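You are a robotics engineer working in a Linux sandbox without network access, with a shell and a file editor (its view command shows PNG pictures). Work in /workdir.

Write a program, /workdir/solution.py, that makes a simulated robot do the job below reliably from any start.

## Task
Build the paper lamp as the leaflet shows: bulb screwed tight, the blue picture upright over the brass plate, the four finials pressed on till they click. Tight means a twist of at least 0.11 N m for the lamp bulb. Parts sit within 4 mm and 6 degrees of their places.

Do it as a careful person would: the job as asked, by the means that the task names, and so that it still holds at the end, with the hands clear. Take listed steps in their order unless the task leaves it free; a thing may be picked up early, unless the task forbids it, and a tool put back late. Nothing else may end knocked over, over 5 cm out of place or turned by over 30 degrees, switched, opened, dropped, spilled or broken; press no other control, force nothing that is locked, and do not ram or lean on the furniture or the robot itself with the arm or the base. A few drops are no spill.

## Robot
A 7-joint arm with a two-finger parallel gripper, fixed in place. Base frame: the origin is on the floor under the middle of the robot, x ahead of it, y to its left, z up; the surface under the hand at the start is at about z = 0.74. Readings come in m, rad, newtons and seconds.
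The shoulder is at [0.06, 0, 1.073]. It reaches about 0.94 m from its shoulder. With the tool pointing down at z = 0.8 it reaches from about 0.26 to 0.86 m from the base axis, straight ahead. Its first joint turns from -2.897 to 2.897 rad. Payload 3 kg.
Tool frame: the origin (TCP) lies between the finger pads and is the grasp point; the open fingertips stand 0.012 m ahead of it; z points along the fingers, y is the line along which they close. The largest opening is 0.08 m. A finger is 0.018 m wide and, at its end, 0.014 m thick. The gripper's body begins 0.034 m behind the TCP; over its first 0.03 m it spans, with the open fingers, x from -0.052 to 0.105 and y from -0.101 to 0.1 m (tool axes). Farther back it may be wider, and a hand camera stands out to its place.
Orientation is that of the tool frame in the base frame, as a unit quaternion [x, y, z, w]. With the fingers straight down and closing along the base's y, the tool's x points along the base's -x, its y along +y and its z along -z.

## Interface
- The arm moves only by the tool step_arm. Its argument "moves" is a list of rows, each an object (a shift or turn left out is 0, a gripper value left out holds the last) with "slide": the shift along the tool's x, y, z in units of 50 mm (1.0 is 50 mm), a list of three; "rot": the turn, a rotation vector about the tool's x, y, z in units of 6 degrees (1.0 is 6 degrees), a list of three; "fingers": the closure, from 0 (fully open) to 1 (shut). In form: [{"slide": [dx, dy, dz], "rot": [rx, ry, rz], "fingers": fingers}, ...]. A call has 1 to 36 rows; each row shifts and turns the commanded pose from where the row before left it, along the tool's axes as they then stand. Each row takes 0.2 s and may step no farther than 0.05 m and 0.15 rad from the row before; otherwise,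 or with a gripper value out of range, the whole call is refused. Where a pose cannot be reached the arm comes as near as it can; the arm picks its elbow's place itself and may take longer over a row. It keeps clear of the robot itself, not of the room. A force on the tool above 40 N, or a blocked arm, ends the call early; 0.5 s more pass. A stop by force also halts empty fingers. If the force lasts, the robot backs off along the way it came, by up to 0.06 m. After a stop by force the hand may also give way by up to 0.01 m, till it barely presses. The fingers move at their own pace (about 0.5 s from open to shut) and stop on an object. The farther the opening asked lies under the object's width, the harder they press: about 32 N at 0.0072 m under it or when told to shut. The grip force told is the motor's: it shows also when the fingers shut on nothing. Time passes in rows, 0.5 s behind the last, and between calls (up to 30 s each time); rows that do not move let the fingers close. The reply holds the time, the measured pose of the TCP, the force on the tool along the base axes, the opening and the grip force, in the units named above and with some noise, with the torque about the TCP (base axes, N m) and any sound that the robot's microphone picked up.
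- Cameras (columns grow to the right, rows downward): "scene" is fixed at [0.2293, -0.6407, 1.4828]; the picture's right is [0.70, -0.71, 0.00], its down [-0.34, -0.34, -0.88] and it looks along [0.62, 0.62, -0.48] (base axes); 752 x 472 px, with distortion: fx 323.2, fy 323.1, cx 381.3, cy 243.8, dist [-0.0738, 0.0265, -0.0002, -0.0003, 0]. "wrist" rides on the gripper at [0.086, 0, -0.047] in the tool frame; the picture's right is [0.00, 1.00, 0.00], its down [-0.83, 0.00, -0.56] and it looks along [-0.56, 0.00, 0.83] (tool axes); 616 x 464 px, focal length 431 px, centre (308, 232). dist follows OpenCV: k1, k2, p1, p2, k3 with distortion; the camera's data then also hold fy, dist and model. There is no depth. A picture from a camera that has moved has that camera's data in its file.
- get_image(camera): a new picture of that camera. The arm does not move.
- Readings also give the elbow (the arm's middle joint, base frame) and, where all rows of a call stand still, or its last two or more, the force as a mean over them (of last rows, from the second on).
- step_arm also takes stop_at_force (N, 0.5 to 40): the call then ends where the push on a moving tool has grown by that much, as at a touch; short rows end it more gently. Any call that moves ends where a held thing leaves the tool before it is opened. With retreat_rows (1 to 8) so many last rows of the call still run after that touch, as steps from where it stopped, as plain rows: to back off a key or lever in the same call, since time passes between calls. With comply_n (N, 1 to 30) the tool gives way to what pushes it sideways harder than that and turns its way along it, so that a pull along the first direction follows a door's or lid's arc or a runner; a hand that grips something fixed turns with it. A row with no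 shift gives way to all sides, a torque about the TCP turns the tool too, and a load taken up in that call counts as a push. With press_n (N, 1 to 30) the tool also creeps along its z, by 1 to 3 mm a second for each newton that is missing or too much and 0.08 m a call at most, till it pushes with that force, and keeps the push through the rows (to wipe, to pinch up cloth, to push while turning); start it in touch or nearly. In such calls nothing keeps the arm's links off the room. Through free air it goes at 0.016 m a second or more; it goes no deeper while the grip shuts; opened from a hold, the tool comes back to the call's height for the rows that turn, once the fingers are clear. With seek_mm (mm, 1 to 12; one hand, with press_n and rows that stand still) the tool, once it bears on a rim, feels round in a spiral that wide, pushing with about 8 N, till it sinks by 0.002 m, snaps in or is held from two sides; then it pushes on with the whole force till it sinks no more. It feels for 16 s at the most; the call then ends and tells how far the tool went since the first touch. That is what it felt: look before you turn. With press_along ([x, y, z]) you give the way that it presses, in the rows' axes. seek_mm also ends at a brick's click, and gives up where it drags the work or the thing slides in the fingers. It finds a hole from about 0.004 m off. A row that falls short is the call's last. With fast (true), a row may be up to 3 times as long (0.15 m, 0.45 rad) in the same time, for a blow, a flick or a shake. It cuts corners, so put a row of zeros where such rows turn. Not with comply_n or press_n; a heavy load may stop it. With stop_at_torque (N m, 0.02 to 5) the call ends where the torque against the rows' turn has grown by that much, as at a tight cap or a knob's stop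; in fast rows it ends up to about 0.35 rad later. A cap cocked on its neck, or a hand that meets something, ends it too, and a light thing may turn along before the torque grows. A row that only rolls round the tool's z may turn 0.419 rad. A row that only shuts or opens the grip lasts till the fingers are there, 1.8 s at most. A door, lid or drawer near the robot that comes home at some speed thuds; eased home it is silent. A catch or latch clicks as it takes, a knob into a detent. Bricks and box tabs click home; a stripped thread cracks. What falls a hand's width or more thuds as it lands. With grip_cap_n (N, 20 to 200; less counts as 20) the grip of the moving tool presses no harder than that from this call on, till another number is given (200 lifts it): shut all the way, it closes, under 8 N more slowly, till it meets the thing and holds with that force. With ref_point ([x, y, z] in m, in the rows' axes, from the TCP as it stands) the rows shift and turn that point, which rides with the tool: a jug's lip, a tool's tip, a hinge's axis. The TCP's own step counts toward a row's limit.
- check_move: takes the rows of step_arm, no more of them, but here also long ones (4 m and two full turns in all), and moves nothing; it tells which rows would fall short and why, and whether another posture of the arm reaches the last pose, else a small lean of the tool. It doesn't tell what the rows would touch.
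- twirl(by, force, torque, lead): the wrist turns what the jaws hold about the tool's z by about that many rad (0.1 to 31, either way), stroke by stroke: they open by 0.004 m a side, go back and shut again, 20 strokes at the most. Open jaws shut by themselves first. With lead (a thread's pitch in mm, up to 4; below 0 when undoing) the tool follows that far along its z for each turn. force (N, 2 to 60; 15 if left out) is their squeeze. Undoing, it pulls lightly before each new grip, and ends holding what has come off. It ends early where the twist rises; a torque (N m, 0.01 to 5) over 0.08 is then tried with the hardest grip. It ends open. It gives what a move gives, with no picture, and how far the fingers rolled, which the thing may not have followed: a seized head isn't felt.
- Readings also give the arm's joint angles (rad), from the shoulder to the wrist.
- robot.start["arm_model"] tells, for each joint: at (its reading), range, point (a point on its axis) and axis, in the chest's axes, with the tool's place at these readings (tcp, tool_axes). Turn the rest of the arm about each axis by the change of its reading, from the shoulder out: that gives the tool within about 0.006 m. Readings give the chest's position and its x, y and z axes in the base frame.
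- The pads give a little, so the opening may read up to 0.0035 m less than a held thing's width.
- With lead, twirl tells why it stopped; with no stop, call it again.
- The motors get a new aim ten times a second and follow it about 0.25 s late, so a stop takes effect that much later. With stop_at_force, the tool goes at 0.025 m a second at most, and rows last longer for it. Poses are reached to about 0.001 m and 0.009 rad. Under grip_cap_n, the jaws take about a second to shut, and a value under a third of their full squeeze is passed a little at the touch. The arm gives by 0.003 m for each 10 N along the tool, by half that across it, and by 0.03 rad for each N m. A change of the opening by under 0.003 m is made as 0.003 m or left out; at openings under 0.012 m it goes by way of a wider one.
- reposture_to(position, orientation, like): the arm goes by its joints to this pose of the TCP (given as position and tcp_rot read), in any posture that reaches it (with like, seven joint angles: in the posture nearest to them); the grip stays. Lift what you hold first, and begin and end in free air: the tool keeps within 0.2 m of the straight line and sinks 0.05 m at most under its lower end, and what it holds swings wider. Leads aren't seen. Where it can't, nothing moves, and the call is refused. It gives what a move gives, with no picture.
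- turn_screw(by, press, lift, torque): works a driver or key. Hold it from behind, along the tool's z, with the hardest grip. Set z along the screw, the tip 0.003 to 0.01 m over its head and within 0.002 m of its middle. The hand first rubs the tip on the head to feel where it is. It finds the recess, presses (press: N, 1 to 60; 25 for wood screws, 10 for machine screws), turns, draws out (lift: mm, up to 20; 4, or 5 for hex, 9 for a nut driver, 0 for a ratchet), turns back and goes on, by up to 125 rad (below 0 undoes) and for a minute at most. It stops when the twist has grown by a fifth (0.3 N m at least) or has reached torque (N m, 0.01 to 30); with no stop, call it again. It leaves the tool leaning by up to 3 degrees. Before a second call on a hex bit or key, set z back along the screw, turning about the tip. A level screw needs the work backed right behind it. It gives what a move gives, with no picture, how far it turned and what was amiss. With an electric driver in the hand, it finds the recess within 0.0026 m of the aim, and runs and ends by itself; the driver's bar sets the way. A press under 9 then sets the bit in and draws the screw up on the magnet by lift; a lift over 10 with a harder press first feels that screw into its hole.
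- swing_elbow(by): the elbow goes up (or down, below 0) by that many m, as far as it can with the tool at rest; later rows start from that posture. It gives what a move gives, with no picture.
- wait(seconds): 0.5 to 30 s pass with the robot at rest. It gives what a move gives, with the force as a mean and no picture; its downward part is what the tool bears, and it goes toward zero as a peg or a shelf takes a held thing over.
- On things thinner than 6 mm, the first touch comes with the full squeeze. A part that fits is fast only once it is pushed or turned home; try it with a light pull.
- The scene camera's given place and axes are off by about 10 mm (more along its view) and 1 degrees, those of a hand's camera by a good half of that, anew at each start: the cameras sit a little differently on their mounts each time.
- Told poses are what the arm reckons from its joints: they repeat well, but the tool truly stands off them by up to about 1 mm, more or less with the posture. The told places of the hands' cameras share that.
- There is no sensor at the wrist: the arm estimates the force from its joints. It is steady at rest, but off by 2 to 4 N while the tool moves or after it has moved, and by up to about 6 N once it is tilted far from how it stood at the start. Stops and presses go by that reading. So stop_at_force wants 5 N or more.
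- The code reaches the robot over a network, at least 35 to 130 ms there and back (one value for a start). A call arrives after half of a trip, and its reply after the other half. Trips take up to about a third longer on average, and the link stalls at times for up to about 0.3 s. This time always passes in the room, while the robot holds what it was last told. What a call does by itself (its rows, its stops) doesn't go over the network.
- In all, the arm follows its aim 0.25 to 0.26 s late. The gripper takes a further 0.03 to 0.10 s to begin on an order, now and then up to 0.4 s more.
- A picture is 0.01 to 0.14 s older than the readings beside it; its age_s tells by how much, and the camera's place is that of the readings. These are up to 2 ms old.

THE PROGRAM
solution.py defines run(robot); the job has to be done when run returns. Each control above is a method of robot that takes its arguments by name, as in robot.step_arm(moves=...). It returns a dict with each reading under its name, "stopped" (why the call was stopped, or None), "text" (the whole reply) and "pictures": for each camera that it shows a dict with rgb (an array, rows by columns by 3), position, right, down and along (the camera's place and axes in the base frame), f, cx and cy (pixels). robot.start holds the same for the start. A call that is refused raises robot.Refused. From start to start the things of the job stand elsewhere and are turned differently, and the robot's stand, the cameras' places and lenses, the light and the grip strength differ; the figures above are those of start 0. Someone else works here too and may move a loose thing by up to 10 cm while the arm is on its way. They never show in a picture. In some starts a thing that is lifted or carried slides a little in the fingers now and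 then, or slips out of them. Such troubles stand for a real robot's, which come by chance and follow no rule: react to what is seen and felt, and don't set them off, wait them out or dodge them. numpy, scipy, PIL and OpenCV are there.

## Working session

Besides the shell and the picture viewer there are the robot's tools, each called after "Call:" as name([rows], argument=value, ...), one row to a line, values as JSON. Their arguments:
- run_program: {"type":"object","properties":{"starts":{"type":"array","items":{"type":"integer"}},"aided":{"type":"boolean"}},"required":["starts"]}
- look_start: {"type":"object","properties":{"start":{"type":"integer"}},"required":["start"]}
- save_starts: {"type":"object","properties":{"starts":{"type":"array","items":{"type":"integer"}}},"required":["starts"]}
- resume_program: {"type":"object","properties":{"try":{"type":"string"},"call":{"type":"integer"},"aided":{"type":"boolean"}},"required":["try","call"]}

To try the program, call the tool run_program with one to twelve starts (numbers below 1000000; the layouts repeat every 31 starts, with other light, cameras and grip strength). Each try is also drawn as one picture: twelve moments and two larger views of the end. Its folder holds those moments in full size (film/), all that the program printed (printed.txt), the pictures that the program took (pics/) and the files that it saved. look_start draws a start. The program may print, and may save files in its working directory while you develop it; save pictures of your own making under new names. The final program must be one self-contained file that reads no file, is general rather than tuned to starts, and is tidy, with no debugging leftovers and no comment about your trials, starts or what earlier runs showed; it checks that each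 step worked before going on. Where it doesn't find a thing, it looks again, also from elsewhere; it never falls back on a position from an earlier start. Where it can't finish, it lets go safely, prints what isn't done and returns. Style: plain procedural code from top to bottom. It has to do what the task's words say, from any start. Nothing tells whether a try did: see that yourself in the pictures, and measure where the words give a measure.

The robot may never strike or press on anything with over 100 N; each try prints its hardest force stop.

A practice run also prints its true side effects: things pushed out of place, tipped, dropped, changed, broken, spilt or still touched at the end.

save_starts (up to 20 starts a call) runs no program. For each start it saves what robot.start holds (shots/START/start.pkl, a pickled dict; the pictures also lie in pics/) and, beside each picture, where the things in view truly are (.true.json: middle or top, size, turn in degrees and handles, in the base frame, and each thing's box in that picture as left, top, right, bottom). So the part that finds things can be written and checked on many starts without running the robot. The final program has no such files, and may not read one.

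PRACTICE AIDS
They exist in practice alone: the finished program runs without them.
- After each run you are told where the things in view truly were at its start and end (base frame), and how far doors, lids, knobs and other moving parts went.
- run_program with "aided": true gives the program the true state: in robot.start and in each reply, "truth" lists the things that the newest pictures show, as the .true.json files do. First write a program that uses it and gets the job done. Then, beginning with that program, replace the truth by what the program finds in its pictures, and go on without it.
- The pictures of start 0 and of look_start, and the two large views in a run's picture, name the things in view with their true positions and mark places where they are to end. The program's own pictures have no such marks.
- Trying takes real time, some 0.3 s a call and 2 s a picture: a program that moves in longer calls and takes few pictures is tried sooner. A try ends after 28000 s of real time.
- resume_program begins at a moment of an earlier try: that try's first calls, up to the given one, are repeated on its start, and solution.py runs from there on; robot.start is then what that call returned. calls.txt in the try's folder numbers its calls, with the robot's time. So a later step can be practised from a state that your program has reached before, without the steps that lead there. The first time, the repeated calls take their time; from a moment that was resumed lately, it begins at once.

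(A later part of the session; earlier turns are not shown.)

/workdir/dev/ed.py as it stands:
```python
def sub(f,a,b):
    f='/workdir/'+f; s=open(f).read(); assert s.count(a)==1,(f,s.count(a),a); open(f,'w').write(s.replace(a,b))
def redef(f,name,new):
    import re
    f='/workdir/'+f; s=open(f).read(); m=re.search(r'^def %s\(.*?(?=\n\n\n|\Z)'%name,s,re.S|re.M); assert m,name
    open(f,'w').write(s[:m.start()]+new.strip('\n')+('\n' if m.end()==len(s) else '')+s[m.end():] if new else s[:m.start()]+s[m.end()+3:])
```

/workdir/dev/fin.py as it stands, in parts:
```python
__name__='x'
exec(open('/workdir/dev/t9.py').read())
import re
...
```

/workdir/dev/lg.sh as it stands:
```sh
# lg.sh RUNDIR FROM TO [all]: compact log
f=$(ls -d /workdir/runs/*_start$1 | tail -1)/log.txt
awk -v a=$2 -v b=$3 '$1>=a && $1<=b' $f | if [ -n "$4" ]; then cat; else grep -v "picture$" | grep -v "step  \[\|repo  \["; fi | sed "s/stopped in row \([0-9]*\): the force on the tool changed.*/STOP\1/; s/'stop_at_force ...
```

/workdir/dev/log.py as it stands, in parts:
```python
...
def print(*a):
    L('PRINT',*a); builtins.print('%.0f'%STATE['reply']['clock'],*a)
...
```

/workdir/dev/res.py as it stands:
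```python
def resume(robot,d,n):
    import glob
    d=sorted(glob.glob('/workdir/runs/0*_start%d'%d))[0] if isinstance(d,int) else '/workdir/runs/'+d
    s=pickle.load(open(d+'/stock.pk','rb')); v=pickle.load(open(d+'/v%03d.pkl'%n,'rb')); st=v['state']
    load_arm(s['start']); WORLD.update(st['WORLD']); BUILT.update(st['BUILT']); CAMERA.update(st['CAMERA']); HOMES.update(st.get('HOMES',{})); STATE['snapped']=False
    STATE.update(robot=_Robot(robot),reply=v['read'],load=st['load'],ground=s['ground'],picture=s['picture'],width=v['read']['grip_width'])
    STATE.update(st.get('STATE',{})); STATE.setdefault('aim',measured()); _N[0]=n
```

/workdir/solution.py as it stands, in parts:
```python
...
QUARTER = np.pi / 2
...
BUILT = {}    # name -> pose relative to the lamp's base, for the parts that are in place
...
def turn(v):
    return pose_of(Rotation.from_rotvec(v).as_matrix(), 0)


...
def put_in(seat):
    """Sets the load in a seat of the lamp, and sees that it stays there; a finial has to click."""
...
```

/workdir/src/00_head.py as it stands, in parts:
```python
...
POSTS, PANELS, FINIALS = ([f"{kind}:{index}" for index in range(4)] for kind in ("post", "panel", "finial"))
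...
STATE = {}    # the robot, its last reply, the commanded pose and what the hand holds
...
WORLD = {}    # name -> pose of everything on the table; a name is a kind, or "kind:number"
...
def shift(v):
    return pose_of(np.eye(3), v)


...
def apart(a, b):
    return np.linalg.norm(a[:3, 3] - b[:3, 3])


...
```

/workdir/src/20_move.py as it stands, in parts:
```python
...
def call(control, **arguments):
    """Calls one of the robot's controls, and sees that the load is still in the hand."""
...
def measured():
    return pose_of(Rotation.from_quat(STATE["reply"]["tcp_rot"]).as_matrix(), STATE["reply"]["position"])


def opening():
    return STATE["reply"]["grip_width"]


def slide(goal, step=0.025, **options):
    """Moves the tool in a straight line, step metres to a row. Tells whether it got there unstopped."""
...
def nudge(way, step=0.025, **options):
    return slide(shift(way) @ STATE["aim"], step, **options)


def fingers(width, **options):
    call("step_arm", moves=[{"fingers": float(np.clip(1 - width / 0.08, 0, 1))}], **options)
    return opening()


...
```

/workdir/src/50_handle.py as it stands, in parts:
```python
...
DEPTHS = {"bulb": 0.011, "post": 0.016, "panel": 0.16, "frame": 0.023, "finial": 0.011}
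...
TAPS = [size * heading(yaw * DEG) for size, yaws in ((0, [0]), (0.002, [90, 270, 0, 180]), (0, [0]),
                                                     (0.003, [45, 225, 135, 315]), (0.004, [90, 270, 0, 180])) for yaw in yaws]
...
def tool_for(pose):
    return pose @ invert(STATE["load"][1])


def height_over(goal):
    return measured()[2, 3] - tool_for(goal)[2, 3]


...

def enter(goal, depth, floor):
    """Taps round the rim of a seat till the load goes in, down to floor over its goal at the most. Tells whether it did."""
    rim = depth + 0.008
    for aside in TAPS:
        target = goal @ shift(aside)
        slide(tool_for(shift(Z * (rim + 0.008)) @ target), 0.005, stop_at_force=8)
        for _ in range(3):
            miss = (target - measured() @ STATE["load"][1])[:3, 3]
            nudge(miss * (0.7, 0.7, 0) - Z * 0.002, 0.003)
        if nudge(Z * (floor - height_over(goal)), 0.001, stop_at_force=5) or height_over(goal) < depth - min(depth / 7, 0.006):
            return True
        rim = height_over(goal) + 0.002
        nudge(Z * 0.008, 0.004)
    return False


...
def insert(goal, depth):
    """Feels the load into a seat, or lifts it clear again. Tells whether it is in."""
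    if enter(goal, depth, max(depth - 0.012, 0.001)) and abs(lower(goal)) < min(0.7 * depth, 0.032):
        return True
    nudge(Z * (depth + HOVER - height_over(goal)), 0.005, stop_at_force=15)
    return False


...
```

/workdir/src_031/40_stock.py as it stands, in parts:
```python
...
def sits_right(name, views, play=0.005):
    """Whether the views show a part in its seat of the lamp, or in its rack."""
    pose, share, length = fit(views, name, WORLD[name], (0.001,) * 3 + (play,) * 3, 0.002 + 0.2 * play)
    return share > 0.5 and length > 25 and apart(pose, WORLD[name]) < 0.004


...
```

```bash
cd /workdir && cp -r src src_033 && python3 - <<'E'
import sys
sys.path.insert(0,'/workdir/dev'); from ed import *
sub('src/40_stock.py','''    return share > 0.5 and length > 25 and apart(pose, WORLD[name]) < 0.004
''','''    needed = 0.33 if name in FINIALS else 0.5       # a finial's foot mirrors the dark frame and shows no edge
    return share > needed and length > 25 and apart(pose, WORLD[name]) < 0.004
''')
redef('src/20_move.py','fingers','''def fingers(width):
    """Opens or shuts the fingers, anew if a jolt has halted them. Returns the opening."""
    for _ in range(3):
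        if not call("step_arm", moves=[{"fingers": float(np.clip(1 - width / 0.08, 0, 1))}])["stopped"]:
            break
        STATE["aim"] = measured()
    return opening()
''')
sub('src/50_handle.py','''def enter(goal, depth, floor):
    """Taps round the rim of a seat till the load goes in, down to floor over its goal at the most. Tells whether it did."""
    rim = depth + 0.008
    for aside in TAPS:
''','''def gauge_post(goal):
    """Touches a post down beside its hole, which tells how far it has slid down in the fingers."""
    name, held = STATE["load"]
    nudge(Z * (0.045 - height_over(goal)), 0.005)
    slide(tool_for(goal @ shift((0.005, 0.005, 0.045))), 0.005)
    if not nudge(-Z * 0.035, 0.001, stop_at_force=5):
        STATE["load"] = name, held @ shift(Z * (DEPTHS["post"] - height_over(goal)))


def enter(goal, depth, floor):
    """Taps round the rim of a seat till the load goes in, down to floor over its goal at the most. Tells whether it did."""
    rim = depth + 0.008
    for count, aside in enumerate(TAPS):
''')
sub('src/50_handle.py','''        rim = height_over(goal) + 0.002
''','''        if count == 0 and STATE["load"][0] in POSTS:
            gauge_post(goal)
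        rim = height_over(goal) + 0.002
''')
E
cat dev/ed.py; grep -n "fingers(" src/*.py | grep "=" ; cat dev/res.py; grep -n "TAKE post" runs/033_start483/log.txt; bash dev/lg.sh 483 0 2000 all | grep -n -B14 -A6 "saf: 5" | sed -n 1,5p
```

```text
def sub(f,a,b):
    f='/workdir/'+f; s=open(f).read(); assert s.count(a)==1,(f,s.count(a),a); open(f,'w').write(s.replace(a,b))
def redef(f,name,new):
    import re
    f='/workdir/'+f; s=open(f).read(); m=re.search(r'^def %s\(.*?(?=\n\n\n|\Z)'%name,s,re.S|re.M); assert m,name
    open(f,'w').write(s[:m.start()]+new.strip('\n')+('\n' if m.end()==len(s) else '')+s[m.end():] if new else s[:m.start()]+s[m.end()+3:])

def resume(robot,d,n):
    import glob
    d=sorted(glob.glob('/workdir/runs/0*_start%d'%d))[0] if isinstance(d,int) else '/workdir/runs/'+d
    s=pickle.load(open(d+'/stock.pk','rb')); v=pickle.load(open(d+'/v%03d.pkl'%n,'rb')); st=v['state']
    load_arm(s['start']); WORLD.update(st['WORLD']); BUILT.update(st['BUILT']); CAMERA.update(st['CAMERA']); HOMES.update(st.get('HOMES',{})); STATE['snapped']=False
    STATE.update(robot=_Robot(robot),reply=v['read'],load=st['load'],ground=s['ground'],picture=s['picture'],width=v['read']['grip_width'])
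    STATE.update(st.get('STATE',{})); STATE.setdefault('aim',measured()); _N[0]=n
175: 359.8 TAKE post:0 at [699.49 364.92 763.98] lean 0 skew 0 w 36
142- 231.9 #127 step {saf: 10} [632.9 145. 758.8] F [ 0. -1. -1.] g 56.4 
143- 234.1 #128 step [632.8 145.1 758.7] F [ 0. -1. -1.] g 36.2 
144- 235.0 #129 step [632.5 145.9 798.5] F [-2. -1. -2.] g 36.2 
145- 236.6 #130 step [632. 146. 919.9] F [-1. -1. -1.] g 36.2 
146- 238.4 #131 repo [549.1 214.1 877.2] F [1. 1. 0.] g 36.2 
```

```bash
cd /workdir && bash dev/lg.sh 483 359 410 all | cut -c1-160; ls dev/*.py; cat dev/r_*.py 2>/dev/null | head -30
```

```text
 359.8 TAKE post:0 at [699.49 364.92 763.98] lean 0 skew 0 w 36
 359.8 #156 step [499.6 261.7 891.5] F [-2. -0. -1.] g 35.9 
 362.0 #157 repo [699.4 365.4 986.2] F [-2. -2. -1.] g 35.9 
 365.8 #159 picture
 365.8 follow post:0 True [(0.93, 355)] 
 365.8 #160 step [699.4 364.9 950.8] F [-2. -1. -0.] g 35.9 
 366.8 #161 step {saf: 10} [699.5 365.1 916.1] F [-2. -2. -0.] g 35.9 
 369.0 #162 step [699.4 365.1 915.8] F [-1. -2. -0.] g 19.7 
 370.0 #163 step [699. 364.9 955.6] F [-1. -0. -1.] g 19.2 
 371.5 #164 step [698.8 365. 979.7] F [-1. -2. -3.] g 19.2 
 372.5 #165 repo [572.1 307.7 973.1] F [-1. -0. 0.] g 19.2 
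 375.8 #167 picture
 375.8 load post:0 [(0.71, 281), (0.74, 288)] change [ 0. -0.2 0. ] [ 0.11 -0. -0. ] 
 375.8 follow base True [(0.84, 535)] 
 375.8 #168 step {saf: 8} [570.5 306.1 956.6] F [-1. -1. 0.] g 19.2 
 377.4 #169 step [570.9 307.3 954.6] F [-0. -2. 2.] g 19.2 
 378.2 #170 step [570.4 306.1 953.4] F [-1. -1. 0.] g 19.2 
 379.0 #171 step [570.6 306.3 950.6] F [-0. -1. 1.] g 19.2 
 379.8 #172 step {saf: 5} [570.8 306.8 943.1] F [ 0. -2. 2.] g 19.2 ['STOP11
 382.6 #173 step [571.2 306.4 951.3] F [-1. -2. -3.] g 19.2 
 383.9 #174 step {saf: 8} [571. 304.6 953.4] F [ 0. -3. -1.] g 19.2 
 384.6 #175 step [571.8 304.2 951.1] F [-2. -1. 1.] g 19.2 
 385.4 #176 step [571.9 304.3 948.5] F [-0. -1. 0.] g 19.2 
 386.3 #177 step [572.9 305.3 946.9] F [-1. -2. -0.] g 19.2 
 387.0 #178 step {saf: 5} [572.7 305.1 943.5] F [-2. -1. 1.] g 19.2 ['STOP7
 389.1 #179 step [572.8 304.9 950.9] F [-2. -0. -2.] g 19.2 
 390.2 #180 step {saf: 8} [571.8 307.5 952.9] F [ 0. -2. -1.] g 19.2 
 391.0 #181 step [571.5 308.9 952. ] F [ 1. -1. -1.] g 19.2 
 391.8 #182 step [571.8 308.7 949.4] F [-1. -1. 0.] g 19.2 
 392.5 #183 step [572.6 307.4 947.3] F [-2. 0. -1.] g 19.2 
 393.3 #184 step {saf: 5} [572.4 307.8 943.3] F [-2. -2. 0.] g 19.2 ['STOP6
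 395.1 #185 step [572.5 307.5 951.4] F [-4. -0. -2.] g 19.2 
 396.2 #186 step {saf: 8} [568.8 307.4 953.5] F [-1. -2. -1.] g 19.2 
 397.0 #187 step [569.1 307.3 951.2] F [-2. -2. -1.] g 19.2 
 397.8 #188 step [570.1 306.2 948.8] F [-1. 0. 1.] g 19.2 
 398.6 #189 step [569.1 306.7 947.6] F [-1. -0. 1.] g 19.2 
 399.3 #190 step {saf: 5} [569.6 306.6 943.3] F [-0. 1. 1.] g 19.2 ['STOP9
 401.7 #191 step [569.7 306.4 951.3] F [-0. -2. -2.] g 19.2 
 402.8 #192 step {saf: 8} [572.5 306.7 953. ] F [-2. 1. -3.] g 19.2 
 403.6 #193 step [574.1 306.3 951.4] F [-3. 0. 1.] g 19.2 
 404.4 #194 step [573.6 305.3 949.2] F [-1. 0. 0.] g 19.2 
 405.3 #195 step [573.6 305.4 947. ] F [-1. 0. 0.] g 19.2 
 406.1 #196 step {saf: 5} [573.7 305.4 943.4] F [-1. -2. 1.] g 19.2 ['STOP7
 408.2 #197 step [573.6 305.5 951.3] F [-0. -1. -2.] g 19.2 
 409.3 #198 step {saf: 8} [572. 307.3 953.5] F [ 1. -0. -0.] g 19.2 
dev/aid.py
dev/cal1.py
dev/camstat.py
dev/col.py
dev/col2.py
dev/dry.py
dev/ed.py
dev/ev1.py
dev/ev2.py
dev/ex1.py
dev/ex2.py
dev/ex3.py
dev/ex4.py
dev/ex5.py
dev/ex6.py
dev/ex7.py
dev/ex8.py
dev/fin.py
dev/gw.py
dev/gw2.py
dev/h.py
dev/hi.py
dev/kin.py
dev/leaf.py
dev/lean.py
dev/lib0.py
dev/lib1.py
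dev/log.py
dev/meas.py
dev/meas2.py
dev/mk.py
dev/mont.py
dev/off.py
dev/p1.py
dev/ps.py
dev/ps2.py
dev/ps3.py
dev/recal.py
dev/res.py
dev/rnd.py
dev/rt.py
dev/sh.py
dev/slip.py
dev/stat.py
dev/stockonly.py
dev/t1.py
dev/t10.py
dev/t11.py
dev/t12.py
dev/t13.py
dev/t14.py
dev/t15.py
dev/t16.py
dev/t17.py
dev/t18.py
dev/t19.py
dev/t2.py
dev/t20.py
dev/t21.py
dev/t22.py
dev/t23.py
dev/t24.py
dev/t25.py
dev/t26.py
dev/t27.py
dev/t28.py
dev/t29.py
dev/t3.py
dev/t30.py
dev/t31.py
dev/t4.py
dev/t5.py
dev/t6.py
dev/t7.py
dev/t8.py
dev/t9.py
dev/tab.py
dev/taps.py
dev/vis.py
```

```bash
cd /workdir && cat > /tmp/x.py <<'E'

def run(robot):
    resume(robot,'033_start483',167)
    STATE['attempt']=0
    corners=[turn(Z*side*QUARTER)@shift((-0.06,-0.06,0)) for side in range(4)]
    p=measured()@STATE['load'][1]
    seat=min(corners,key=lambda s:np.linalg.norm((WORLD['base']@s-p)[:2,3]))
    put_in(seat)
    print('ok',list(BUILT))
E
cat src/*.py dev/log.py dev/res.py /tmp/x.py > solution.py; python3 -c "import ast;ast.parse(open('solution.py').read())"
```

```text
(no output)
```

Call:
resume_program(try="033_start483", call=167)

```text
start 483: the program ran to its end; ended at 409 s after 23 calls; force stops 0; side effects: none; picture: runs/034_start483/film.png
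truly, at the start (base frame, m): paper lamp base middle [0.532, 0.285, 0.767], turned 166.0 degrees; lamp post middle [0.7, 0.515, 0.847], turned 0.0 degrees; lamp post middle [0.7, 0.465, 0.847], turned -90.0 degrees; lamp post middle [0.7, 0.415, 0.847], turned 90.0 degrees; lamp post middle [0.7, 0.365, 0.847], turned 180.0 degrees; white lattice panel middle [0.713, -0.12, 0.825], turned -90.0 degrees; white lattice panel middle [0.663, -0.12, 0.825], turned -90.0 degrees; white lattice panel middle [0.617, -0.12, 0.825], turned -90.0 degrees; blue picture panel middle [0.563, -0.12, 0.825], turned -90.0 degrees; lamp top frame middle [0.498, 0.554, 0.769], turned 143.0 degrees; lamp bulb middle [0.62, 0.141, 0.755], turned 157.0 degrees; brass finial middle [0.505, -0.058, 0.749], turned 168.0 degrees; brass finial middle [0.65, 0.449, 0.749], turned 157.0 degrees; brass finial middle [0.533, 0.106, 0.749], turned 45.0 degrees; brass finial middle [0.702, 0.303, 0.749], turned -10.0 degrees
truly, at the end (base frame, m): paper lamp base middle [0.5, 0.261, 0.767], turned 167.0 degrees; lamp post middle [0.7, 0.515, 0.847], turned 0.0 degrees; lamp post middle [0.7, 0.465, 0.847], turned -90.0 degrees; lamp post middle [0.7, 0.415, 0.847], turned 90.0 degrees; lamp post middle [0.572, 0.306, 0.857], turned 167.0 degrees; white lattice panel middle [0.713, -0.12, 0.825], turned -90.0 degrees; white lattice panel middle [0.663, -0.12, 0.825], turned -90.0 degrees; white lattice panel middle [0.617, -0.12, 0.825], turned -90.0 degrees; blue picture panel middle [0.563, -0.12, 0.825], turned -90.0 degrees; lamp top frame middle [0.498, 0.554, 0.769], turned 143.0 degrees; lamp bulb middle [0.5, 0.261, 0.807], turned 71.0 degrees; brass finial middle [0.505, -0.058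, 0.749], turned 168.0 degrees; brass finial middle [0.65, 0.449, 0.749], turned 157.0 degrees; brass finial middle [0.68, 0.038, 0.749], turned -134.0 degrees; brass finial middle [0.584, 0.031, 0.749], turned -45.0 degrees
409 ok ['bulb', 'post:0']
```

```bash
cd /workdir && bash dev/lg.sh 483 0 500 all | cut -c1-160; cat src/*.py dev/log.py > solution.py; awk 'length>125' src/*.py | wc -l;  awk 'length>140' src/*.py
```

```text
 375.8 #168 repo [571.9 307.8 973.2] F [-1. -1. 0.] g 19.2 
 378.1 #170 picture
 378.1 load post:0 [(0.71, 279), (0.75, 293)] change [ 0. -0.18 0. ] [ 0.11 -0. -0. ] 
 378.1 follow base True [(0.86, 549)] 
 378.1 #171 step {saf: 8} [570.8 306.7 956.6] F [-0. -1. 1.] g 19.2 
 379.7 #172 step [570.7 306.6 954.6] F [ 0. -2. 1.] g 19.2 
 380.5 #173 step [570.8 306.6 953.2] F [-2. -1. 1.] g 19.2 
 381.2 #174 step [570.7 306.7 950.6] F [-2. -0. 1.] g 19.2 
 382.0 #175 step {saf: 5} [571.3 306.4 942.9] F [-2. -1. -2.] g 19.2 ['STOP14
 385.3 #176 step [570.5 306.1 970.1] F [-0. -2. -4.] g 19.2 
 387.1 #177 step [564.8 302.8 970.1] F [ 0. 0. -2.] g 19.2 
 388.0 #178 step {saf: 5} [564.9 302.7 959. ] F [-0. -2. 1.] g 19.2 ['STOP13
 391.1 #179 step [564.8 302.6 967.4] F [-0. -0. -2.] g 19.2 
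 392.3 #180 step {saf: 8} [570.7 304.6 969.1] F [-4. -1. -2.] g 19.2 
 393.3 #181 step [570.4 304.7 966.8] F [-3. -0. -2.] g 19.2 
 394.1 #182 step [571.4 303.1 965.4] F [-3. -1. -1.] g 19.2 
 394.8 #183 step [570.7 304.4 963.1] F [-2. -1. -1.] g 19.2 
 395.6 #184 step {saf: 5} [570.9 304.3 948. ] F [-1. -2. 2.] g 19.2 
 399.6 enter True 5.0
 399.6 #185 step {saf: 6} [572. 304.9 943.2] F [-1. -0. 0.] g 19.2 ['STOP11
 402.4 lower rest 0.2
 402.4 #186 step [570.6 304.3 942.9] F [-1. -2. -1.] g 36.2 
 403.3 #187 step [ 570.8 304. 1002.5] F [ 1. -2. -1.] g 36.2 
 404.9 #188 repo [ 410. 261.6 1134.9] F [-0. -1. -1.] g 36.2 
 408.9 #190 picture
 408.9 follow base True [(1.0, 987)] 
 408.9 sits post:0 True (0.98, 234)
 408.9 PRINT ok ['bulb', 'post:0']
32
    sites = [pose_of(base[:3, :3], centre) for centre in spread_out(centres, np.where(costs < costs.min() + 0.35, costs, np.inf), 0.035, 20)]
```

Call:
run_program(starts=[516,518,519,520,523,525,526,514,517,496,497,498])

```text
start 516: the program ran to its end; ended at 871 s after 470 calls; force stops 0; side effects: none; picture: runs/035_start516/film.png
truly, at the start (base frame, m): paper lamp base middle [0.714, 0.198, 0.767], turned -92.0 degrees; lamp post middle [0.75, 0.465, 0.847], turned 0.0 degrees; lamp post middle [0.75, 0.415, 0.847], turned -90.0 degrees; lamp post middle [0.75, 0.365, 0.847], turned 90.0 degrees; lamp post middle [0.75, 0.315, 0.847], turned 180.0 degrees; white lattice panel middle [0.763, -0.17, 0.825], turned -90.0 degrees; white lattice panel middle [0.713, -0.17, 0.825], turned -90.0 degrees; white lattice panel middle [0.667, -0.17, 0.825], turned -90.0 degrees; blue picture panel middle [0.613, -0.17, 0.825], turned -90.0 degrees; lamp top frame middle [0.629, 0.498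, 0.769], turned 174.0 degrees; lamp bulb middle [0.485, -0.019, 0.755], turned -24.0 degrees; brass finial middle [0.537, 0.224, 0.749], turned 173.0 degrees; brass finial middle [0.595, 0.219, 0.749], turned -51.0 degrees; brass finial middle [0.663, -0.004, 0.749], turned -79.0 degrees; brass finial middle [0.509, 0.288, 0.749], turned -76.0 degrees
truly, at the end (base frame, m): paper lamp base middle [0.704, 0.173, 0.767], turned -84.0 degrees; lamp post middle [0.65, 0.107, 0.857], turned 6.0 degrees; lamp post middle [0.638, 0.226, 0.858], turned -83.0 degrees; lamp post middle [0.77, 0.119, 0.858], turned 96.0 degrees; lamp post middle [0.758, 0.239, 0.857], turned -174.0 degrees; white lattice panel middle [0.764, 0.179, 0.853], turned 96.0 degrees; white lattice panel middle [0.698, 0.233, 0.853], turned -174.0 degrees; white lattice panel middle [0.711, 0.113, 0.853], turned 6.0 degrees; blue picture panel middle [0.645, 0.167, 0.853], turned -84.0 degrees; lamp top frame middle [0.703, 0.172, 0.963], turned 96.0 degrees; lamp bulb middle [0.704, 0.173, 0.807], turned 121.0 degrees; brass finial middle [0.77, 0.119, 0.962], turned -86.0 degrees; brass finial middle [0.638, 0.226, 0.962], turned 133.0 degrees; brass finial middle [0.758, 0.239, 0.962], turned -35.0 degrees; brass finial middle [0.65, 0.107, 0.962], turned -104.0 degrees
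871 The lamp is built.

start 518: the program ran to its end; ended at 1044 s after 579 calls; force stops 0; side effects: none; picture: runs/035_start518/film.png
truly, at the start (base frame, m): paper lamp base middle [0.763, 0.05, 0.767], turned -153.0 degrees; lamp post middle [0.8, 0.415, 0.847], turned 0.0 degrees; lamp post middle [0.8, 0.365, 0.847], turned -90.0 degrees; lamp post middle [0.8, 0.315, 0.847], turned 90.0 degrees; lamp post middle [0.8, 0.265, 0.847], turned 180.0 degrees; white lattice panel middle [0.813, -0.22, 0.825], turned -90.0 degrees; white lattice panel middle [0.763, -0.22, 0.825], turned -90.0 degrees; white lattice panel middle [0.717, -0.22, 0.825], turned -90.0 degrees; blue picture panel middle [0.663, -0.22, 0.825], turned -90.0 degrees; lamp top frame middle [0.661, 0.422, 0.769], turned 1.0 degrees; lamp bulb middle [0.608, -0.009, 0.755], turned -37.0 degrees; brass finial middle [0.623, 0.133, 0.749], turned -89.0 degrees; brass finial middle [0.639, 0.307, 0.749], turned 74.0 degrees; brass finial middle [0.585, 0.183, 0.749], turned 59.0 degrees; brass finial middle [0.715, 0.243, 0.749], turned -132.0 degrees
truly, at the end (base frame, m): paper lamp base middle [0.726, 0.053, 0.767], turned -154.0 degrees; lamp post middle [0.646, 0.081, 0.857], turned -65.0 degrees; lamp post middle [0.699, -0.027, 0.857], turned 27.0 degrees; lamp post middle [0.753, 0.134, 0.858], turned -154.0 degrees; lamp post middle [0.807, 0.026, 0.857], turned 116.0 degrees; white lattice panel middle [0.78, 0.08, 0.853], turned 116.0 degrees; white lattice panel middle [0.753, 0.0, 0.853], turned 26.0 degrees; blue picture panel middle [0.7, 0.107, 0.853], turned -154.0 degrees; lamp top frame middle [0.726, 0.053, 0.963], turned 26.0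 degrees; brass finial middle [0.753, 0.134, 0.962], turned 142.0 degrees; brass finial middle [0.699, -0.027, 0.962], turned -92.0 degrees; brass finial middle [0.807, 0.026, 0.962], turned -88.0 degrees; brass finial middle [0.646, 0.081, 0.962], turned 139.0 degrees
1044 The lamp is built.

start 519: the program ran to its end; ended at 973 s after 572 calls; force stops 0; side effects: none; picture: runs/035_start519/film.png
truly, at the start (base frame, m): paper lamp base middle [0.733, 0.07, 0.767], turned -179.0 degrees; lamp post middle [0.8, 0.415, 0.847], turned 0.0 degrees; lamp post middle [0.8, 0.365, 0.847], turned -90.0 degrees; lamp post middle [0.8, 0.315, 0.847], turned 90.0 degrees; lamp post middle [0.8, 0.265, 0.847], turned 180.0 degrees; white lattice panel middle [0.813, -0.22, 0.825], turned -90.0 degrees; white lattice panel middle [0.763, -0.22, 0.825], turned -90.0 degrees; white lattice panel middle [0.717, -0.22, 0.825], turned -90.0 degrees; blue picture panel middle [0.663, -0.22, 0.825], turned -90.0 degrees; lamp top frame middle [0.608, 0.477, 0.769], turned 107.0 degrees; lamp bulb middle [0.62, -0.043, 0.755], turned 135.0 degrees; brass finial middle [0.761, 0.337, 0.749], turned 84.0 degrees; brass finial middle [0.673, 0.251, 0.749], turned 109.0 degrees; brass finial middle [0.708, 0.306, 0.749], turned -169.0 degrees; brass finial middle [0.538, 0.106, 0.749], turned -18.0 degrees
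truly, at the end (base frame, m): paper lamp base middle [0.723, 0.073, 0.767], turned -172.0 degrees; lamp post middle [0.655, 0.124, 0.857], turned -82.0 degrees; lamp post middle [0.774, 0.141, 0.858], turned -172.0 degrees; lamp post middle [0.672, 0.005, 0.858], turned 9.0 degrees; lamp post middle [0.791, 0.022, 0.857], turned 98.0 degrees; white lattice panel middle [0.663, 0.065, 0.853], turned -82.0 degrees; white lattice panel middle [0.732, 0.014, 0.853], turned 8.0 degrees; white lattice panel middle [0.783, 0.082, 0.853], turned 98.0 degrees; blue picture panel middle [0.715, 0.133, 0.853], turned -172.0 degrees; lamp top frame middle [0.723, 0.073, 0.963], turned 8.0 degrees; lamp bulb middle [0.723, 0.073, 0.807], turned 96.0 degrees; brass finial middle [0.672, 0.005, 0.962], turned -82.0 degrees; brass finial middle [0.791, 0.022, 0.962], turned -107.0 degrees; brass finial middle [0.773, 0.141, 0.962], turned 99.0 degrees; brass finial middle [0.655, 0.124, 0.962], turned 136.0 degrees
498 Trouble: the panel has slid in the fingers.
973 The lamp is built.

start 520: the program ran to its end; ended at 851 s after 435 calls; force stops 0; side effects: none; picture: runs/035_start520/film.png
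truly, at the start (base frame, m): paper lamp base middle [0.699, 0.164, 0.767], turned 39.0 degrees; lamp post middle [0.7, 0.515, 0.847], turned 0.0 degrees; lamp post middle [0.7, 0.465, 0.847], turned -90.0 degrees; lamp post middle [0.7, 0.415, 0.847], turned 90.0 degrees; lamp post middle [0.7, 0.365, 0.847], turned 180.0 degrees; white lattice panel middle [0.713, -0.12, 0.825], turned -90.0 degrees; white lattice panel middle [0.663, -0.12, 0.825], turned -90.0 degrees; white lattice panel middle [0.617, -0.12, 0.825], turned -90.0 degrees; blue picture panel middle [0.563, -0.12, 0.825], turned -90.0 degrees; lamp top frame middle [0.522, 0.572, 0.769], turned -94.0 degrees; lamp bulb middle [0.501, -0.204, 0.755], turned 9.0 degrees; brass finial middle [0.753, 0.017, 0.749], turned 18.0 degrees; brass finial middle [0.425, 0.283, 0.749], turned 115.0 degrees; brass finial middle [0.583, 0.003, 0.749], turned 121.0 degrees; brass finial middle [0.439, 0.086, 0.749], turned -1.0 degrees
truly, at the end (base frame, m): paper lamp base middle [0.7, 0.164, 0.767], turned 39.0 degrees; lamp post middle [0.616, 0.174, 0.858], turned -51.0 degrees; lamp post middle [0.71, 0.249, 0.857], turned -141.0 degrees; lamp post middle [0.691, 0.08, 0.857], turned 39.0 degrees; lamp post middle [0.785, 0.155, 0.857], turned 128.0 degrees; white lattice panel middle [0.748, 0.201, 0.853], turned 128.0 degrees; white lattice panel middle [0.664, 0.212, 0.853], turned -142.0 degrees; white lattice panel middle [0.654, 0.126, 0.853], turned -51.0 degrees; blue picture panel middle [0.738, 0.117, 0.853], turned 39.0 degrees; lamp top frame middle [0.7, 0.165, 0.963], turned -141.0 degrees; lamp bulb middle [0.7, 0.164, 0.807], turned 124.0 degrees; brass finial middle [0.691, 0.08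, 0.962], turned -89.0 degrees; brass finial middle [0.785, 0.155, 0.962], turned -76.0 degrees; brass finial middle [0.616, 0.174, 0.962], turned 150.0 degrees; brass finial middle [0.71, 0.249, 0.962], turned 129.0 degrees; paper lamp leaflet middle [0.933, 0.214, 0.873], turned -90.0 degrees
851 The lamp is built.

start 523: the program ran to its end; ended at 977 s after 529 calls; force stops 0; side effects: none; picture: runs/035_start523/film.png
truly, at the start (base frame, m): paper lamp base middle [0.838, 0.08, 0.767], turned 59.0 degrees; lamp post middle [0.8, 0.415, 0.847], turned 0.0 degrees; lamp post middle [0.8, 0.365, 0.847], turned -90.0 degrees; lamp post middle [0.8, 0.315, 0.847], turned 90.0 degrees; lamp post middle [0.8, 0.265, 0.847], turned 180.0 degrees; white lattice panel middle [0.813, -0.22, 0.825], turned -90.0 degrees; white lattice panel middle [0.763, -0.22, 0.825], turned -90.0 degrees; white lattice panel middle [0.717, -0.22, 0.825], turned -90.0 degrees; blue picture panel middle [0.663, -0.22, 0.825], turned -90.0 degrees; lamp top frame middle [0.638, 0.404, 0.769], turned -143.0 degrees; lamp bulb middle [0.666, -0.064, 0.755], turned 53.0 degrees; brass finial middle [0.538, 0.196, 0.749], turned 152.0 degrees; brass finial middle [0.645, 0.02, 0.749], turned -62.0 degrees; brass finial middle [0.544, 0.024, 0.749], turned -82.0 degrees; brass finial middle [0.634, 0.12, 0.749], turned 154.0 degrees
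truly, at the end (base frame, m): paper lamp base middle [0.726, 0.059, 0.767], turned 51.0 degrees; lamp post middle [0.641, 0.051, 0.857], turned -39.0 degrees; lamp post middle [0.717, 0.145, 0.858], turned -128.0 degrees; lamp post middle [0.734, -0.025, 0.858], turned 51.0 degrees; lamp post middle [0.81, 0.068, 0.857], turned 141.0 degrees; white lattice panel middle [0.68, 0.097, 0.853], turned -129.0 degrees; white lattice panel middle [0.763, 0.107, 0.853], turned 141.0 degrees; white lattice panel middle [0.688, 0.013, 0.853], turned -40.0 degrees; blue picture panel middle [0.772, 0.023, 0.853], turned 51.0 degrees; lamp top frame middle [0.726, 0.06, 0.963], turned -129.0 degrees; lamp bulb middle [0.726, 0.059, 0.807], turned 97.0 degrees; brass finial middle [0.717, 0.145, 0.962], turned 121.0 degrees; brass finial middle [0.81, 0.068, 0.962], turned -97.0 degrees; brass finial middle [0.734, -0.026, 0.962], turned -110.0 degrees; brass finial middle [0.641, 0.051, 0.962], turned -142.0 degrees
231 Trouble: the bulb has moved.
977 The lamp is built.

start 525: the program ran to its end; ended at 951 s after 516 calls; force stops 0; side effects: none; picture: runs/035_start525/film.png
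truly, at the start (base frame, m): paper lamp base middle [0.729, 0.096, 0.767], turned 100.0 degrees; lamp post middle [0.7, 0.465, 0.847], turned 0.0 degrees; lamp post middle [0.7, 0.415, 0.847], turned -90.0 degrees; lamp post middle [0.7, 0.365, 0.847], turned 90.0 degrees; lamp post middle [0.7, 0.315, 0.847], turned 180.0 degrees; white lattice panel middle [0.713, -0.17, 0.825], turned -90.0 degrees; white lattice panel middle [0.663, -0.17, 0.825], turned -90.0 degrees; white lattice panel middle [0.617, -0.17, 0.825], turned -90.0 degrees; blue picture panel middle [0.563, -0.17, 0.825], turned -90.0 degrees; lamp top frame middle [0.558, 0.44, 0.769], turned 93.0 degrees; lamp bulb middle [0.459, 0.021, 0.755], turned 161.0 degrees; brass finial middle [0.688, -0.072, 0.749], turned 41.0 degrees; brass finial middle [0.416, 0.3, 0.749], turned 40.0 degrees; brass finial middle [0.502, 0.119, 0.749], turned 108.0 degrees; brass finial middle [0.747, 0.236, 0.749], turned 144.0 degrees
truly, at the end (base frame, m): paper lamp base middle [0.644, 0.142, 0.767], turned 107.0 degrees; lamp post middle [0.604, 0.067, 0.858], turned 19.0 degrees; lamp post middle [0.57, 0.182, 0.858], turned -75.0 degrees; lamp post middle [0.719, 0.101, 0.858], turned 107.0 degrees; lamp post middle [0.684, 0.216, 0.858], turned -163.0 degrees; white lattice panel middle [0.662, 0.084, 0.853], turned 17.0 degrees; white lattice panel middle [0.627, 0.199, 0.853], turned -163.0 degrees; white lattice panel middle [0.586, 0.124, 0.853], turned -73.0 degrees; blue picture panel middle [0.702, 0.159, 0.853], turned 107.0 degrees; lamp top frame middle [0.644, 0.141, 0.963], turned 107.0 degrees; lamp bulb middle [0.644, 0.142, 0.807], turned -48.0 degrees; brass finial middle [0.569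, 0.182, 0.962], turned 95.0 degrees; brass finial middle [0.684, 0.216, 0.962], turned 99.0 degrees; brass finial middle [0.604, 0.067, 0.962], turned -60.0 degrees; brass finial middle [0.719, 0.101, 0.962], turned -105.0 degrees
190 Trouble: the finial is not where it should be.
951 The lamp is built.

start 526: the program ran to its end; ended at 605 s after 330 calls; force stops 0; side effects: none; picture: runs/035_start526/film.png
truly, at the start (base frame, m): paper lamp base middle [0.611, 0.192, 0.767], turned 21.0 degrees; lamp post middle [0.75, 0.465, 0.847], turned 0.0 degrees; lamp post middle [0.75, 0.415, 0.847], turned -90.0 degrees; lamp post middle [0.75, 0.365, 0.847], turned 90.0 degrees; lamp post middle [0.75, 0.315, 0.847], turned 180.0 degrees; white lattice panel middle [0.763, -0.17, 0.825], turned -90.0 degrees; white lattice panel middle [0.713, -0.17, 0.825], turned -90.0 degrees; white lattice panel middle [0.667, -0.17, 0.825], turned -90.0 degrees; blue picture panel middle [0.613, -0.17, 0.825], turned -90.0 degrees; lamp top frame middle [0.614, 0.449, 0.769], turned 51.0 degrees; lamp bulb middle [0.654, 0.006, 0.755], turned 78.0 degrees; brass finial middle [0.831, 0.171, 0.749], turned -7.0 degrees; brass finial middle [0.465, -0.039, 0.749], turned -60.0 degrees; brass finial middle [0.477, 0.282, 0.749], turned 71.0 degrees; brass finial middle [0.588, -0.037, 0.749], turned 143.0 degrees
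truly, at the end (base frame, m): paper lamp base middle [0.611, 0.192, 0.767], turned 21.0 degrees; lamp post middle [0.576, 0.115, 0.857], turned 21.0 degrees; lamp post middle [0.646, 0.27, 0.857], turned -159.0 degrees; lamp post middle [0.689, 0.158, 0.857], turned 111.0 degrees; lamp post middle [0.829, 0.347, 0.763], turned 0.0 degrees; white lattice panel middle [0.763, -0.17, 0.825], turned -90.0 degrees; white lattice panel middle [0.713, -0.17, 0.825], turned -90.0 degrees; white lattice panel middle [0.667, -0.17, 0.825], turned -90.0 degrees; blue picture panel middle [0.613, -0.17, 0.825], turned -90.0 degrees; lamp top frame middle [0.614, 0.449, 0.769], turned 51.0 degrees; lamp bulb middle [0.611, 0.192, 0.807], turned 91.0 degrees; brass finial middle [0.538, -0.138, 0.749], turned 75.0 degrees; brass finial middle [0.465, -0.039, 0.749], turned -60.0 degrees; brass finial middle [0.477, 0.282, 0.749], turned 71.0 degrees; brass finial middle [0.588, -0.037, 0.749], turned 143.0 degrees; paper lamp leaflet middle [1.015, 0.189, 0.873], turned -91.0 degrees
286 Trouble: the post slipped out of the fingers.
431 Trouble: a part is not to be seen.
464 Trouble: a part is not to be seen.
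500 Trouble: a part is not to be seen.
533 Trouble: a part is not to be seen.
568 Trouble: a part is not to be seen.
602 Trouble: a part is not to be seen.
605 Not done: the post 0 is not in place; the panel 0 is not in place; the panel 1 is not in place; the panel 2 is not in place; the panel 3 is not in place; the frame is not in place; the finial 0 is not in place; the finial 1 is not in place; the finial 2 is not in place; the finial 3 is not in place.

start 514: the program ran to its end; ended at 1007 s after 590 calls; force stops 0; side effects: none; picture: runs/035_start514/film.png
truly, at the start (base frame, m): paper lamp base middle [0.532, 0.285, 0.767], turned 166.0 degrees; lamp post middle [0.7, 0.515, 0.847], turned 0.0 degrees; lamp post middle [0.7, 0.465, 0.847], turned -90.0 degrees; lamp post middle [0.7, 0.415, 0.847], turned 90.0 degrees; lamp post middle [0.7, 0.365, 0.847], turned 180.0 degrees; white lattice panel middle [0.713, -0.12, 0.825], turned -90.0 degrees; white lattice panel middle [0.663, -0.12, 0.825], turned -90.0 degrees; white lattice panel middle [0.617, -0.12, 0.825], turned -90.0 degrees; blue picture panel middle [0.563, -0.12, 0.825], turned -90.0 degrees; lamp top frame middle [0.498, 0.554, 0.769], turned 143.0 degrees; lamp bulb middle [0.62, 0.141, 0.755], turned 157.0 degrees; brass finial middle [0.505, -0.058, 0.749], turned 168.0 degrees; brass finial middle [0.65, 0.449, 0.749], turned 157.0 degrees; brass finial middle [0.533, 0.106, 0.749], turned 45.0 degrees; brass finial middle [0.702, 0.303, 0.749], turned -10.0 degrees
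truly, at the end (base frame, m): paper lamp base middle [0.513, 0.222, 0.767], turned 156.0 degrees; lamp post middle [0.434, 0.191, 0.857], turned -24.0 degrees; lamp post middle [0.481, 0.302, 0.857], turned -114.0 degrees; lamp post middle [0.543, 0.143, 0.858], turned 66.0 degrees; lamp post middle [0.592, 0.253, 0.857], turned 156.0 degrees; white lattice panel middle [0.567, 0.198, 0.853], turned 66.0 degrees; white lattice panel middle [0.458, 0.246, 0.853], turned -114.0 degrees; white lattice panel middle [0.488, 0.167, 0.853], turned -24.0 degrees; blue picture panel middle [0.536, 0.277, 0.853], turned 156.0 degrees; lamp top frame middle [0.512, 0.223, 0.963], turned 157.0 degrees; lamp bulb middle [0.513, 0.222, 0.807], turned 89.0 degrees; brass finial middle [0.481, 0.302, 0.962], turned 136.0 degrees; brass finial middle [0.592, 0.253, 0.962], turned -22.0 degrees; brass finial middle [0.543, 0.143, 0.962], turned -86.0 degrees; brass finial middle [0.434, 0.191, 0.962], turned 138.0 degrees
146 Trouble: the finial slipped out of the fingers.
1006 The lamp is built.

start 517: the program ran to its end; ended at 1030 s after 570 calls; force stops 0; side effects: none; picture: runs/035_start517/film.png
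truly, at the start (base frame, m): paper lamp base middle [0.83, -0.027, 0.767], turned -102.0 degrees; lamp post middle [0.8, 0.415, 0.847], turned 0.0 degrees; lamp post middle [0.8, 0.365, 0.847], turned -90.0 degrees; lamp post middle [0.8, 0.315, 0.847], turned 90.0 degrees; lamp post middle [0.8, 0.265, 0.847], turned 180.0 degrees; white lattice panel middle [0.813, -0.22, 0.825], turned -90.0 degrees; white lattice panel middle [0.763, -0.22, 0.825], turned -90.0 degrees; white lattice panel middle [0.717, -0.22, 0.825], turned -90.0 degrees; blue picture panel middle [0.663, -0.22, 0.825], turned -90.0 degrees; lamp top frame middle [0.629, 0.412, 0.769], turned 158.0 degrees; lamp bulb middle [0.926, -0.18, 0.755], turned -22.0 degrees; brass finial middle [0.851, 0.12, 0.749], turned 57.0 degrees; brass finial middle [0.761, 0.157, 0.749], turned -9.0 degrees; brass finial middle [0.567, 0.241, 0.749], turned -114.0 degrees; brass finial middle [0.598, -0.187, 0.749], turned -174.0 degrees
truly, at the end (base frame, m): paper lamp base middle [0.719, -0.019, 0.767], turned -95.0 degrees; lamp post middle [0.654, -0.074, 0.857], turned -5.0 degrees; lamp post middle [0.665, 0.046, 0.857], turned -96.0 degrees; lamp post middle [0.773, -0.085, 0.857], turned 85.0 degrees; lamp post middle [0.784, 0.035, 0.857], turned 175.0 degrees; white lattice panel middle [0.712, -0.08, 0.853], turned -5.0 degrees; white lattice panel middle [0.724, 0.04, 0.853], turned 174.0 degrees; white lattice panel middle [0.778, -0.025, 0.853], turned 85.0 degrees; blue picture panel middle [0.659, -0.014, 0.853], turned -96.0 degrees; lamp top frame middle [0.719, -0.019, 0.963], turned 84.0 degrees; lamp bulb middle [0.719, -0.019, 0.807], turned 36.0 degrees; brass finial middle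 [0.773, -0.085, 0.962], turned -122.0 degrees; brass finial middle [0.665, 0.046, 0.962], turned 106.0 degrees; brass finial middle [0.654, -0.074, 0.962], turned -156.0 degrees; brass finial middle [0.784, 0.035, 0.962], turned -54.0 degrees
212 Trouble: the bulb is not where it should be.
907 Trouble: the fingers did not get hold of the finial.
1030 The lamp is built.

start 496: the program ran to its end; ended at 872 s after 454 calls; force stops 0; side effects: none; picture: runs/035_start496/film.png
truly, at the start (base frame, m): paper lamp base middle [0.605, -0.013, 0.767], turned 91.0 degrees; lamp post middle [0.7, 0.365, 0.847], turned 0.0 degrees; lamp post middle [0.7, 0.315, 0.847], turned -90.0 degrees; lamp post middle [0.7, 0.265, 0.847], turned 90.0 degrees; lamp post middle [0.7, 0.215, 0.847], turned 180.0 degrees; white lattice panel middle [0.713, -0.27, 0.825], turned -90.0 degrees; white lattice panel middle [0.663, -0.27, 0.825], turned -90.0 degrees; white lattice panel middle [0.617, -0.27, 0.825], turned -90.0 degrees; blue picture panel middle [0.563, -0.27, 0.825], turned -90.0 degrees; lamp top frame middle [0.549, 0.401, 0.769], turned -4.0 degrees; lamp bulb middle [0.487, -0.247, 0.755], turned -71.0 degrees; brass finial middle [0.454, 0.196, 0.749], turned -39.0 degrees; brass finial middle [0.567, 0.148, 0.749], turned 143.0 degrees; brass finial middle [0.68, 0.107, 0.749], turned -169.0 degrees; brass finial middle [0.488, -0.082, 0.749], turned -15.0 degrees
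truly, at the end (base frame, m): paper lamp base middle [0.605, -0.013, 0.767], turned 90.0 degrees; lamp post middle [0.665, 0.047, 0.858], turned -180.0 degrees; lamp post middle [0.545, 0.047, 0.857], turned -89.0 degrees; lamp post middle [0.665, -0.072, 0.857], turned 90.0 degrees; lamp post middle [0.545, -0.073, 0.858], turned 0.0 degrees; white lattice panel middle [0.605, 0.047, 0.853], turned -180.0 degrees; white lattice panel middle [0.545, -0.013, 0.853], turned -90.0 degrees; white lattice panel middle [0.606, -0.072, 0.853], turned 0.0 degrees; blue picture panel middle [0.665, -0.012, 0.853], turned 90.0 degrees; lamp top frame middle [0.605, -0.012, 0.963], turned -90.0 degrees; brass finial middle [0.664, 0.047, 0.962], turned 92.0 degrees; brass finial middle [0.546, -0.072, 0.962], turned -90.0 degrees; brass finial middle [0.665, -0.072, 0.962], turned -122.0 degrees; brass finial middle [0.545, 0.048, 0.962], turned 80.0 degrees
872 The lamp is built.

start 497: the program ran to its end; ended at 925 s after 526 calls; force stops 0; side effects: none; picture: runs/035_start497/film.png
truly, at the start (base frame, m): paper lamp base middle [0.729, -0.036, 0.767], turned -73.0 degrees; lamp post middle [0.8, 0.415, 0.847], turned 0.0 degrees; lamp post middle [0.8, 0.365, 0.847], turned -90.0 degrees; lamp post middle [0.8, 0.315, 0.847], turned 90.0 degrees; lamp post middle [0.8, 0.265, 0.847], turned 180.0 degrees; white lattice panel middle [0.813, -0.22, 0.825], turned -90.0 degrees; white lattice panel middle [0.763, -0.22, 0.825], turned -90.0 degrees; white lattice panel middle [0.717, -0.22, 0.825], turned -90.0 degrees; blue picture panel middle [0.663, -0.22, 0.825], turned -90.0 degrees; lamp top frame middle [0.678, 0.466, 0.769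], turned -74.0 degrees; lamp bulb middle [0.574, 0.203, 0.755], turned 163.0 degrees; brass finial middle [0.717, 0.186, 0.749], turned -13.0 degrees; brass finial middle [0.586, 0.278, 0.749], turned 26.0 degrees; brass finial middle [0.558, 0.01, 0.749], turned -64.0 degrees; brass finial middle [0.619, 0.115, 0.749], turned 31.0 degrees
truly, at the end (base frame, m): paper lamp base middle [0.726, -0.03, 0.767], turned -74.0 degrees; lamp post middle [0.651, 0.011, 0.857], turned -74.0 degrees; lamp post middle [0.685, -0.104, 0.858], turned 16.0 degrees; lamp post middle [0.767, 0.045, 0.858], turned -163.0 degrees; lamp post middle [0.8, -0.07, 0.857], turned 106.0 degrees; white lattice panel middle [0.743, -0.087, 0.853], turned 16.0 degrees; white lattice panel middle [0.783, -0.013, 0.853], turned 106.0 degrees; white lattice panel middle [0.709, 0.028, 0.853], turned -164.0 degrees; blue picture panel middle [0.668, -0.045, 0.853], turned -73.0 degrees; lamp top frame middle [0.726, -0.03, 0.963], turned -74.0 degrees; lamp bulb middle [0.726, -0.03, 0.807], turned 94.0 degrees; brass finial middle [0.767, 0.044, 0.962], turned 109.0 degrees; brass finial middle [0.8, -0.07, 0.962], turned 40.0 degrees; brass finial middle [0.651, 0.011, 0.962], turned 131.0 degrees; brass finial middle [0.685, -0.104, 0.962], turned -119.0 degrees
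843 Trouble: the fingers did not get hold of the finial.
925 The lamp is built.

start 498: the program ran to its end; ended at 894 s after 462 calls; force stops 0; side effects: none; picture: runs/035_start498/film.png
truly, at the start (base frame, m): paper lamp base middle [0.614, 0.057, 0.767], turned 178.0 degrees; lamp post middle [0.75, 0.365, 0.847], turned 0.0 degrees; lamp post middle [0.75, 0.315, 0.847], turned -90.0 degrees; lamp post middle [0.75, 0.265, 0.847], turned 90.0 degrees; lamp post middle [0.75, 0.215, 0.847], turned 180.0 degrees; white lattice panel middle [0.763, -0.27, 0.825], turned -90.0 degrees; white lattice panel middle [0.713, -0.27, 0.825], turned -90.0 degrees; white lattice panel middle [0.667, -0.27, 0.825], turned -90.0 degrees; blue picture panel middle [0.613, -0.27, 0.825], turned -90.0 degrees; lamp top frame middle [0.589, 0.359, 0.769], turned 117.0 degrees; lamp bulb middle [0.736, -0.055, 0.755], turned 132.0 degrees; brass finial middle [0.829, 0.019, 0.749], turned -104.0 degrees; brass finial middle [0.481, -0.205, 0.749], turned -84.0 degrees; brass finial middle [0.802, -0.196, 0.749], turned 126.0 degrees; brass finial middle [0.643, -0.114, 0.749], turned 92.0 degrees
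truly, at the end (base frame, m): paper lamp base middle [0.613, 0.057, 0.767], turned 178.0 degrees; lamp post middle [0.551, -0.001, 0.857], turned -2.0 degrees; lamp post middle [0.555, 0.12, 0.857], turned -92.0 degrees; lamp post middle [0.672, -0.004, 0.857], turned 88.0 degrees; lamp post middle [0.675, 0.116, 0.857], turned 178.0 degrees; white lattice panel middle [0.553, 0.06, 0.853], turned -91.0 degrees; white lattice panel middle [0.611, -0.002, 0.853], turned -1.0 degrees; white lattice panel middle [0.673, 0.057, 0.853], turned 88.0 degrees; blue picture panel middle [0.614, 0.118, 0.853], turned 178.0 degrees; lamp top frame middle [0.613, 0.057, 0.963], turned 179.0 degrees; brass finial middle [0.675, 0.116, 0.962], turned 61.0 degrees; brass finial middle [0.551, -0.001, 0.962], turned -110.0 degrees; brass finial middle [0.555, 0.12, 0.962], turned 143.0 degrees; brass finial middle [0.672, -0.004, 0.962], turned -69.0 degrees
894 The lamp is built.
```

```bash
cd /workdir && bash dev/lg.sh 526 270 325 all | cut -c1-200
```

```text
 270.2 #104 repo [750.8 314.3 985.4] F [-2. -1. -0.] g 36.2 
 275.2 #106 picture
 275.2 follow post:0 True [(0.94, 375)] 
 275.2 #107 step [751.1 314.3 951.2] F [-3. -2. -2.] g 36.2 
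 276.3 #108 step {saf: 10} [751. 314. 915.4] F [-1. -0. 1.] g 36.2 
 278.5 #109 step [750.7 315. 915.8] F [-1. -0. 2.] g 19.7 
 279.4 #110 step [750.3 314.8 955.9] F [-1. -0. -2.] g 19.7 
 281.0 #111 step [750.4 314.9 979.2] F [-2. -1. -1.] g 6.2 
 282.2 #112 step {saf: 5} [750.5 315. 969.7] F [-2. -0. 0.] g 6.2 ['STOP9
 284.5 #113 step [750.5 315. 969.6] F [-2. -0. 0.] g 36.2 
 285.5 PRINT Trouble: the post slipped out of the fingers.
 285.5 #114 repo [ 443.3 188.1 1210.3] F [-0. -0. -0.] g 36.2 
 290.1 #116 picture
 290.1 #117 repo [ 489. -113.4 1211. ] F [ 0. 1. -1.] g 36.2 
 293.4 #119 picture
 293.4 #120 repo [ 703.3 -242. 1209.1] F [ 0. -1. -3.] g 36.2 
 296.8 #122 picture
 296.8 #123 repo [ 763.8 14.4 1209. ] F [-2. -2. -2.] g 36.2 
 299.7 #125 picture
 299.7 #126 repo [ 717.5 262.6 1209. ] F [-2. -3. -2.] g 36.2 
 302.7 #128 picture
 302.7 #129 repo [ 586.1 489.6 1210.6] F [-2. 0. -2.] g 36.2 
 306.2 #131 picture
 306.2 #132 repo [ 342.4 470.9 1209.7] F [-1. 0. -1.] g 36.2 
 310.0 #134 picture
 310.0 follow base True [(0.93, 2677)] 
 310.0 follow frame True [(0.98, 2910)] 
 310.0 follow finial:0 True [(0.99, 190)] 
 310.0 follow finial:1 True [(0.94, 185)] 
 310.0 follow finial:2 True [(0.97, 216)] 
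 310.0 follow finial:3 True [(0.96, 142)] 
 310.0 #135 repo [ 696.1 283.3 1082.5] F [-2. -0. -2.] g 36.2 
 318.6 #137 picture
 318.6 sits post:0 False (0.12, 94)
 318.6 TAKE post:1 at [750.7 364.61 763.94] lean 0 skew 0 w 36
 318.6 #138 step [ 696.1 283.4 1082.4] F [-2. -0. -2.] g 36.2 
 320.4 #139 repo [750.4 365.1 986.6] F [-2. -1. -0.] g 36.2 
```

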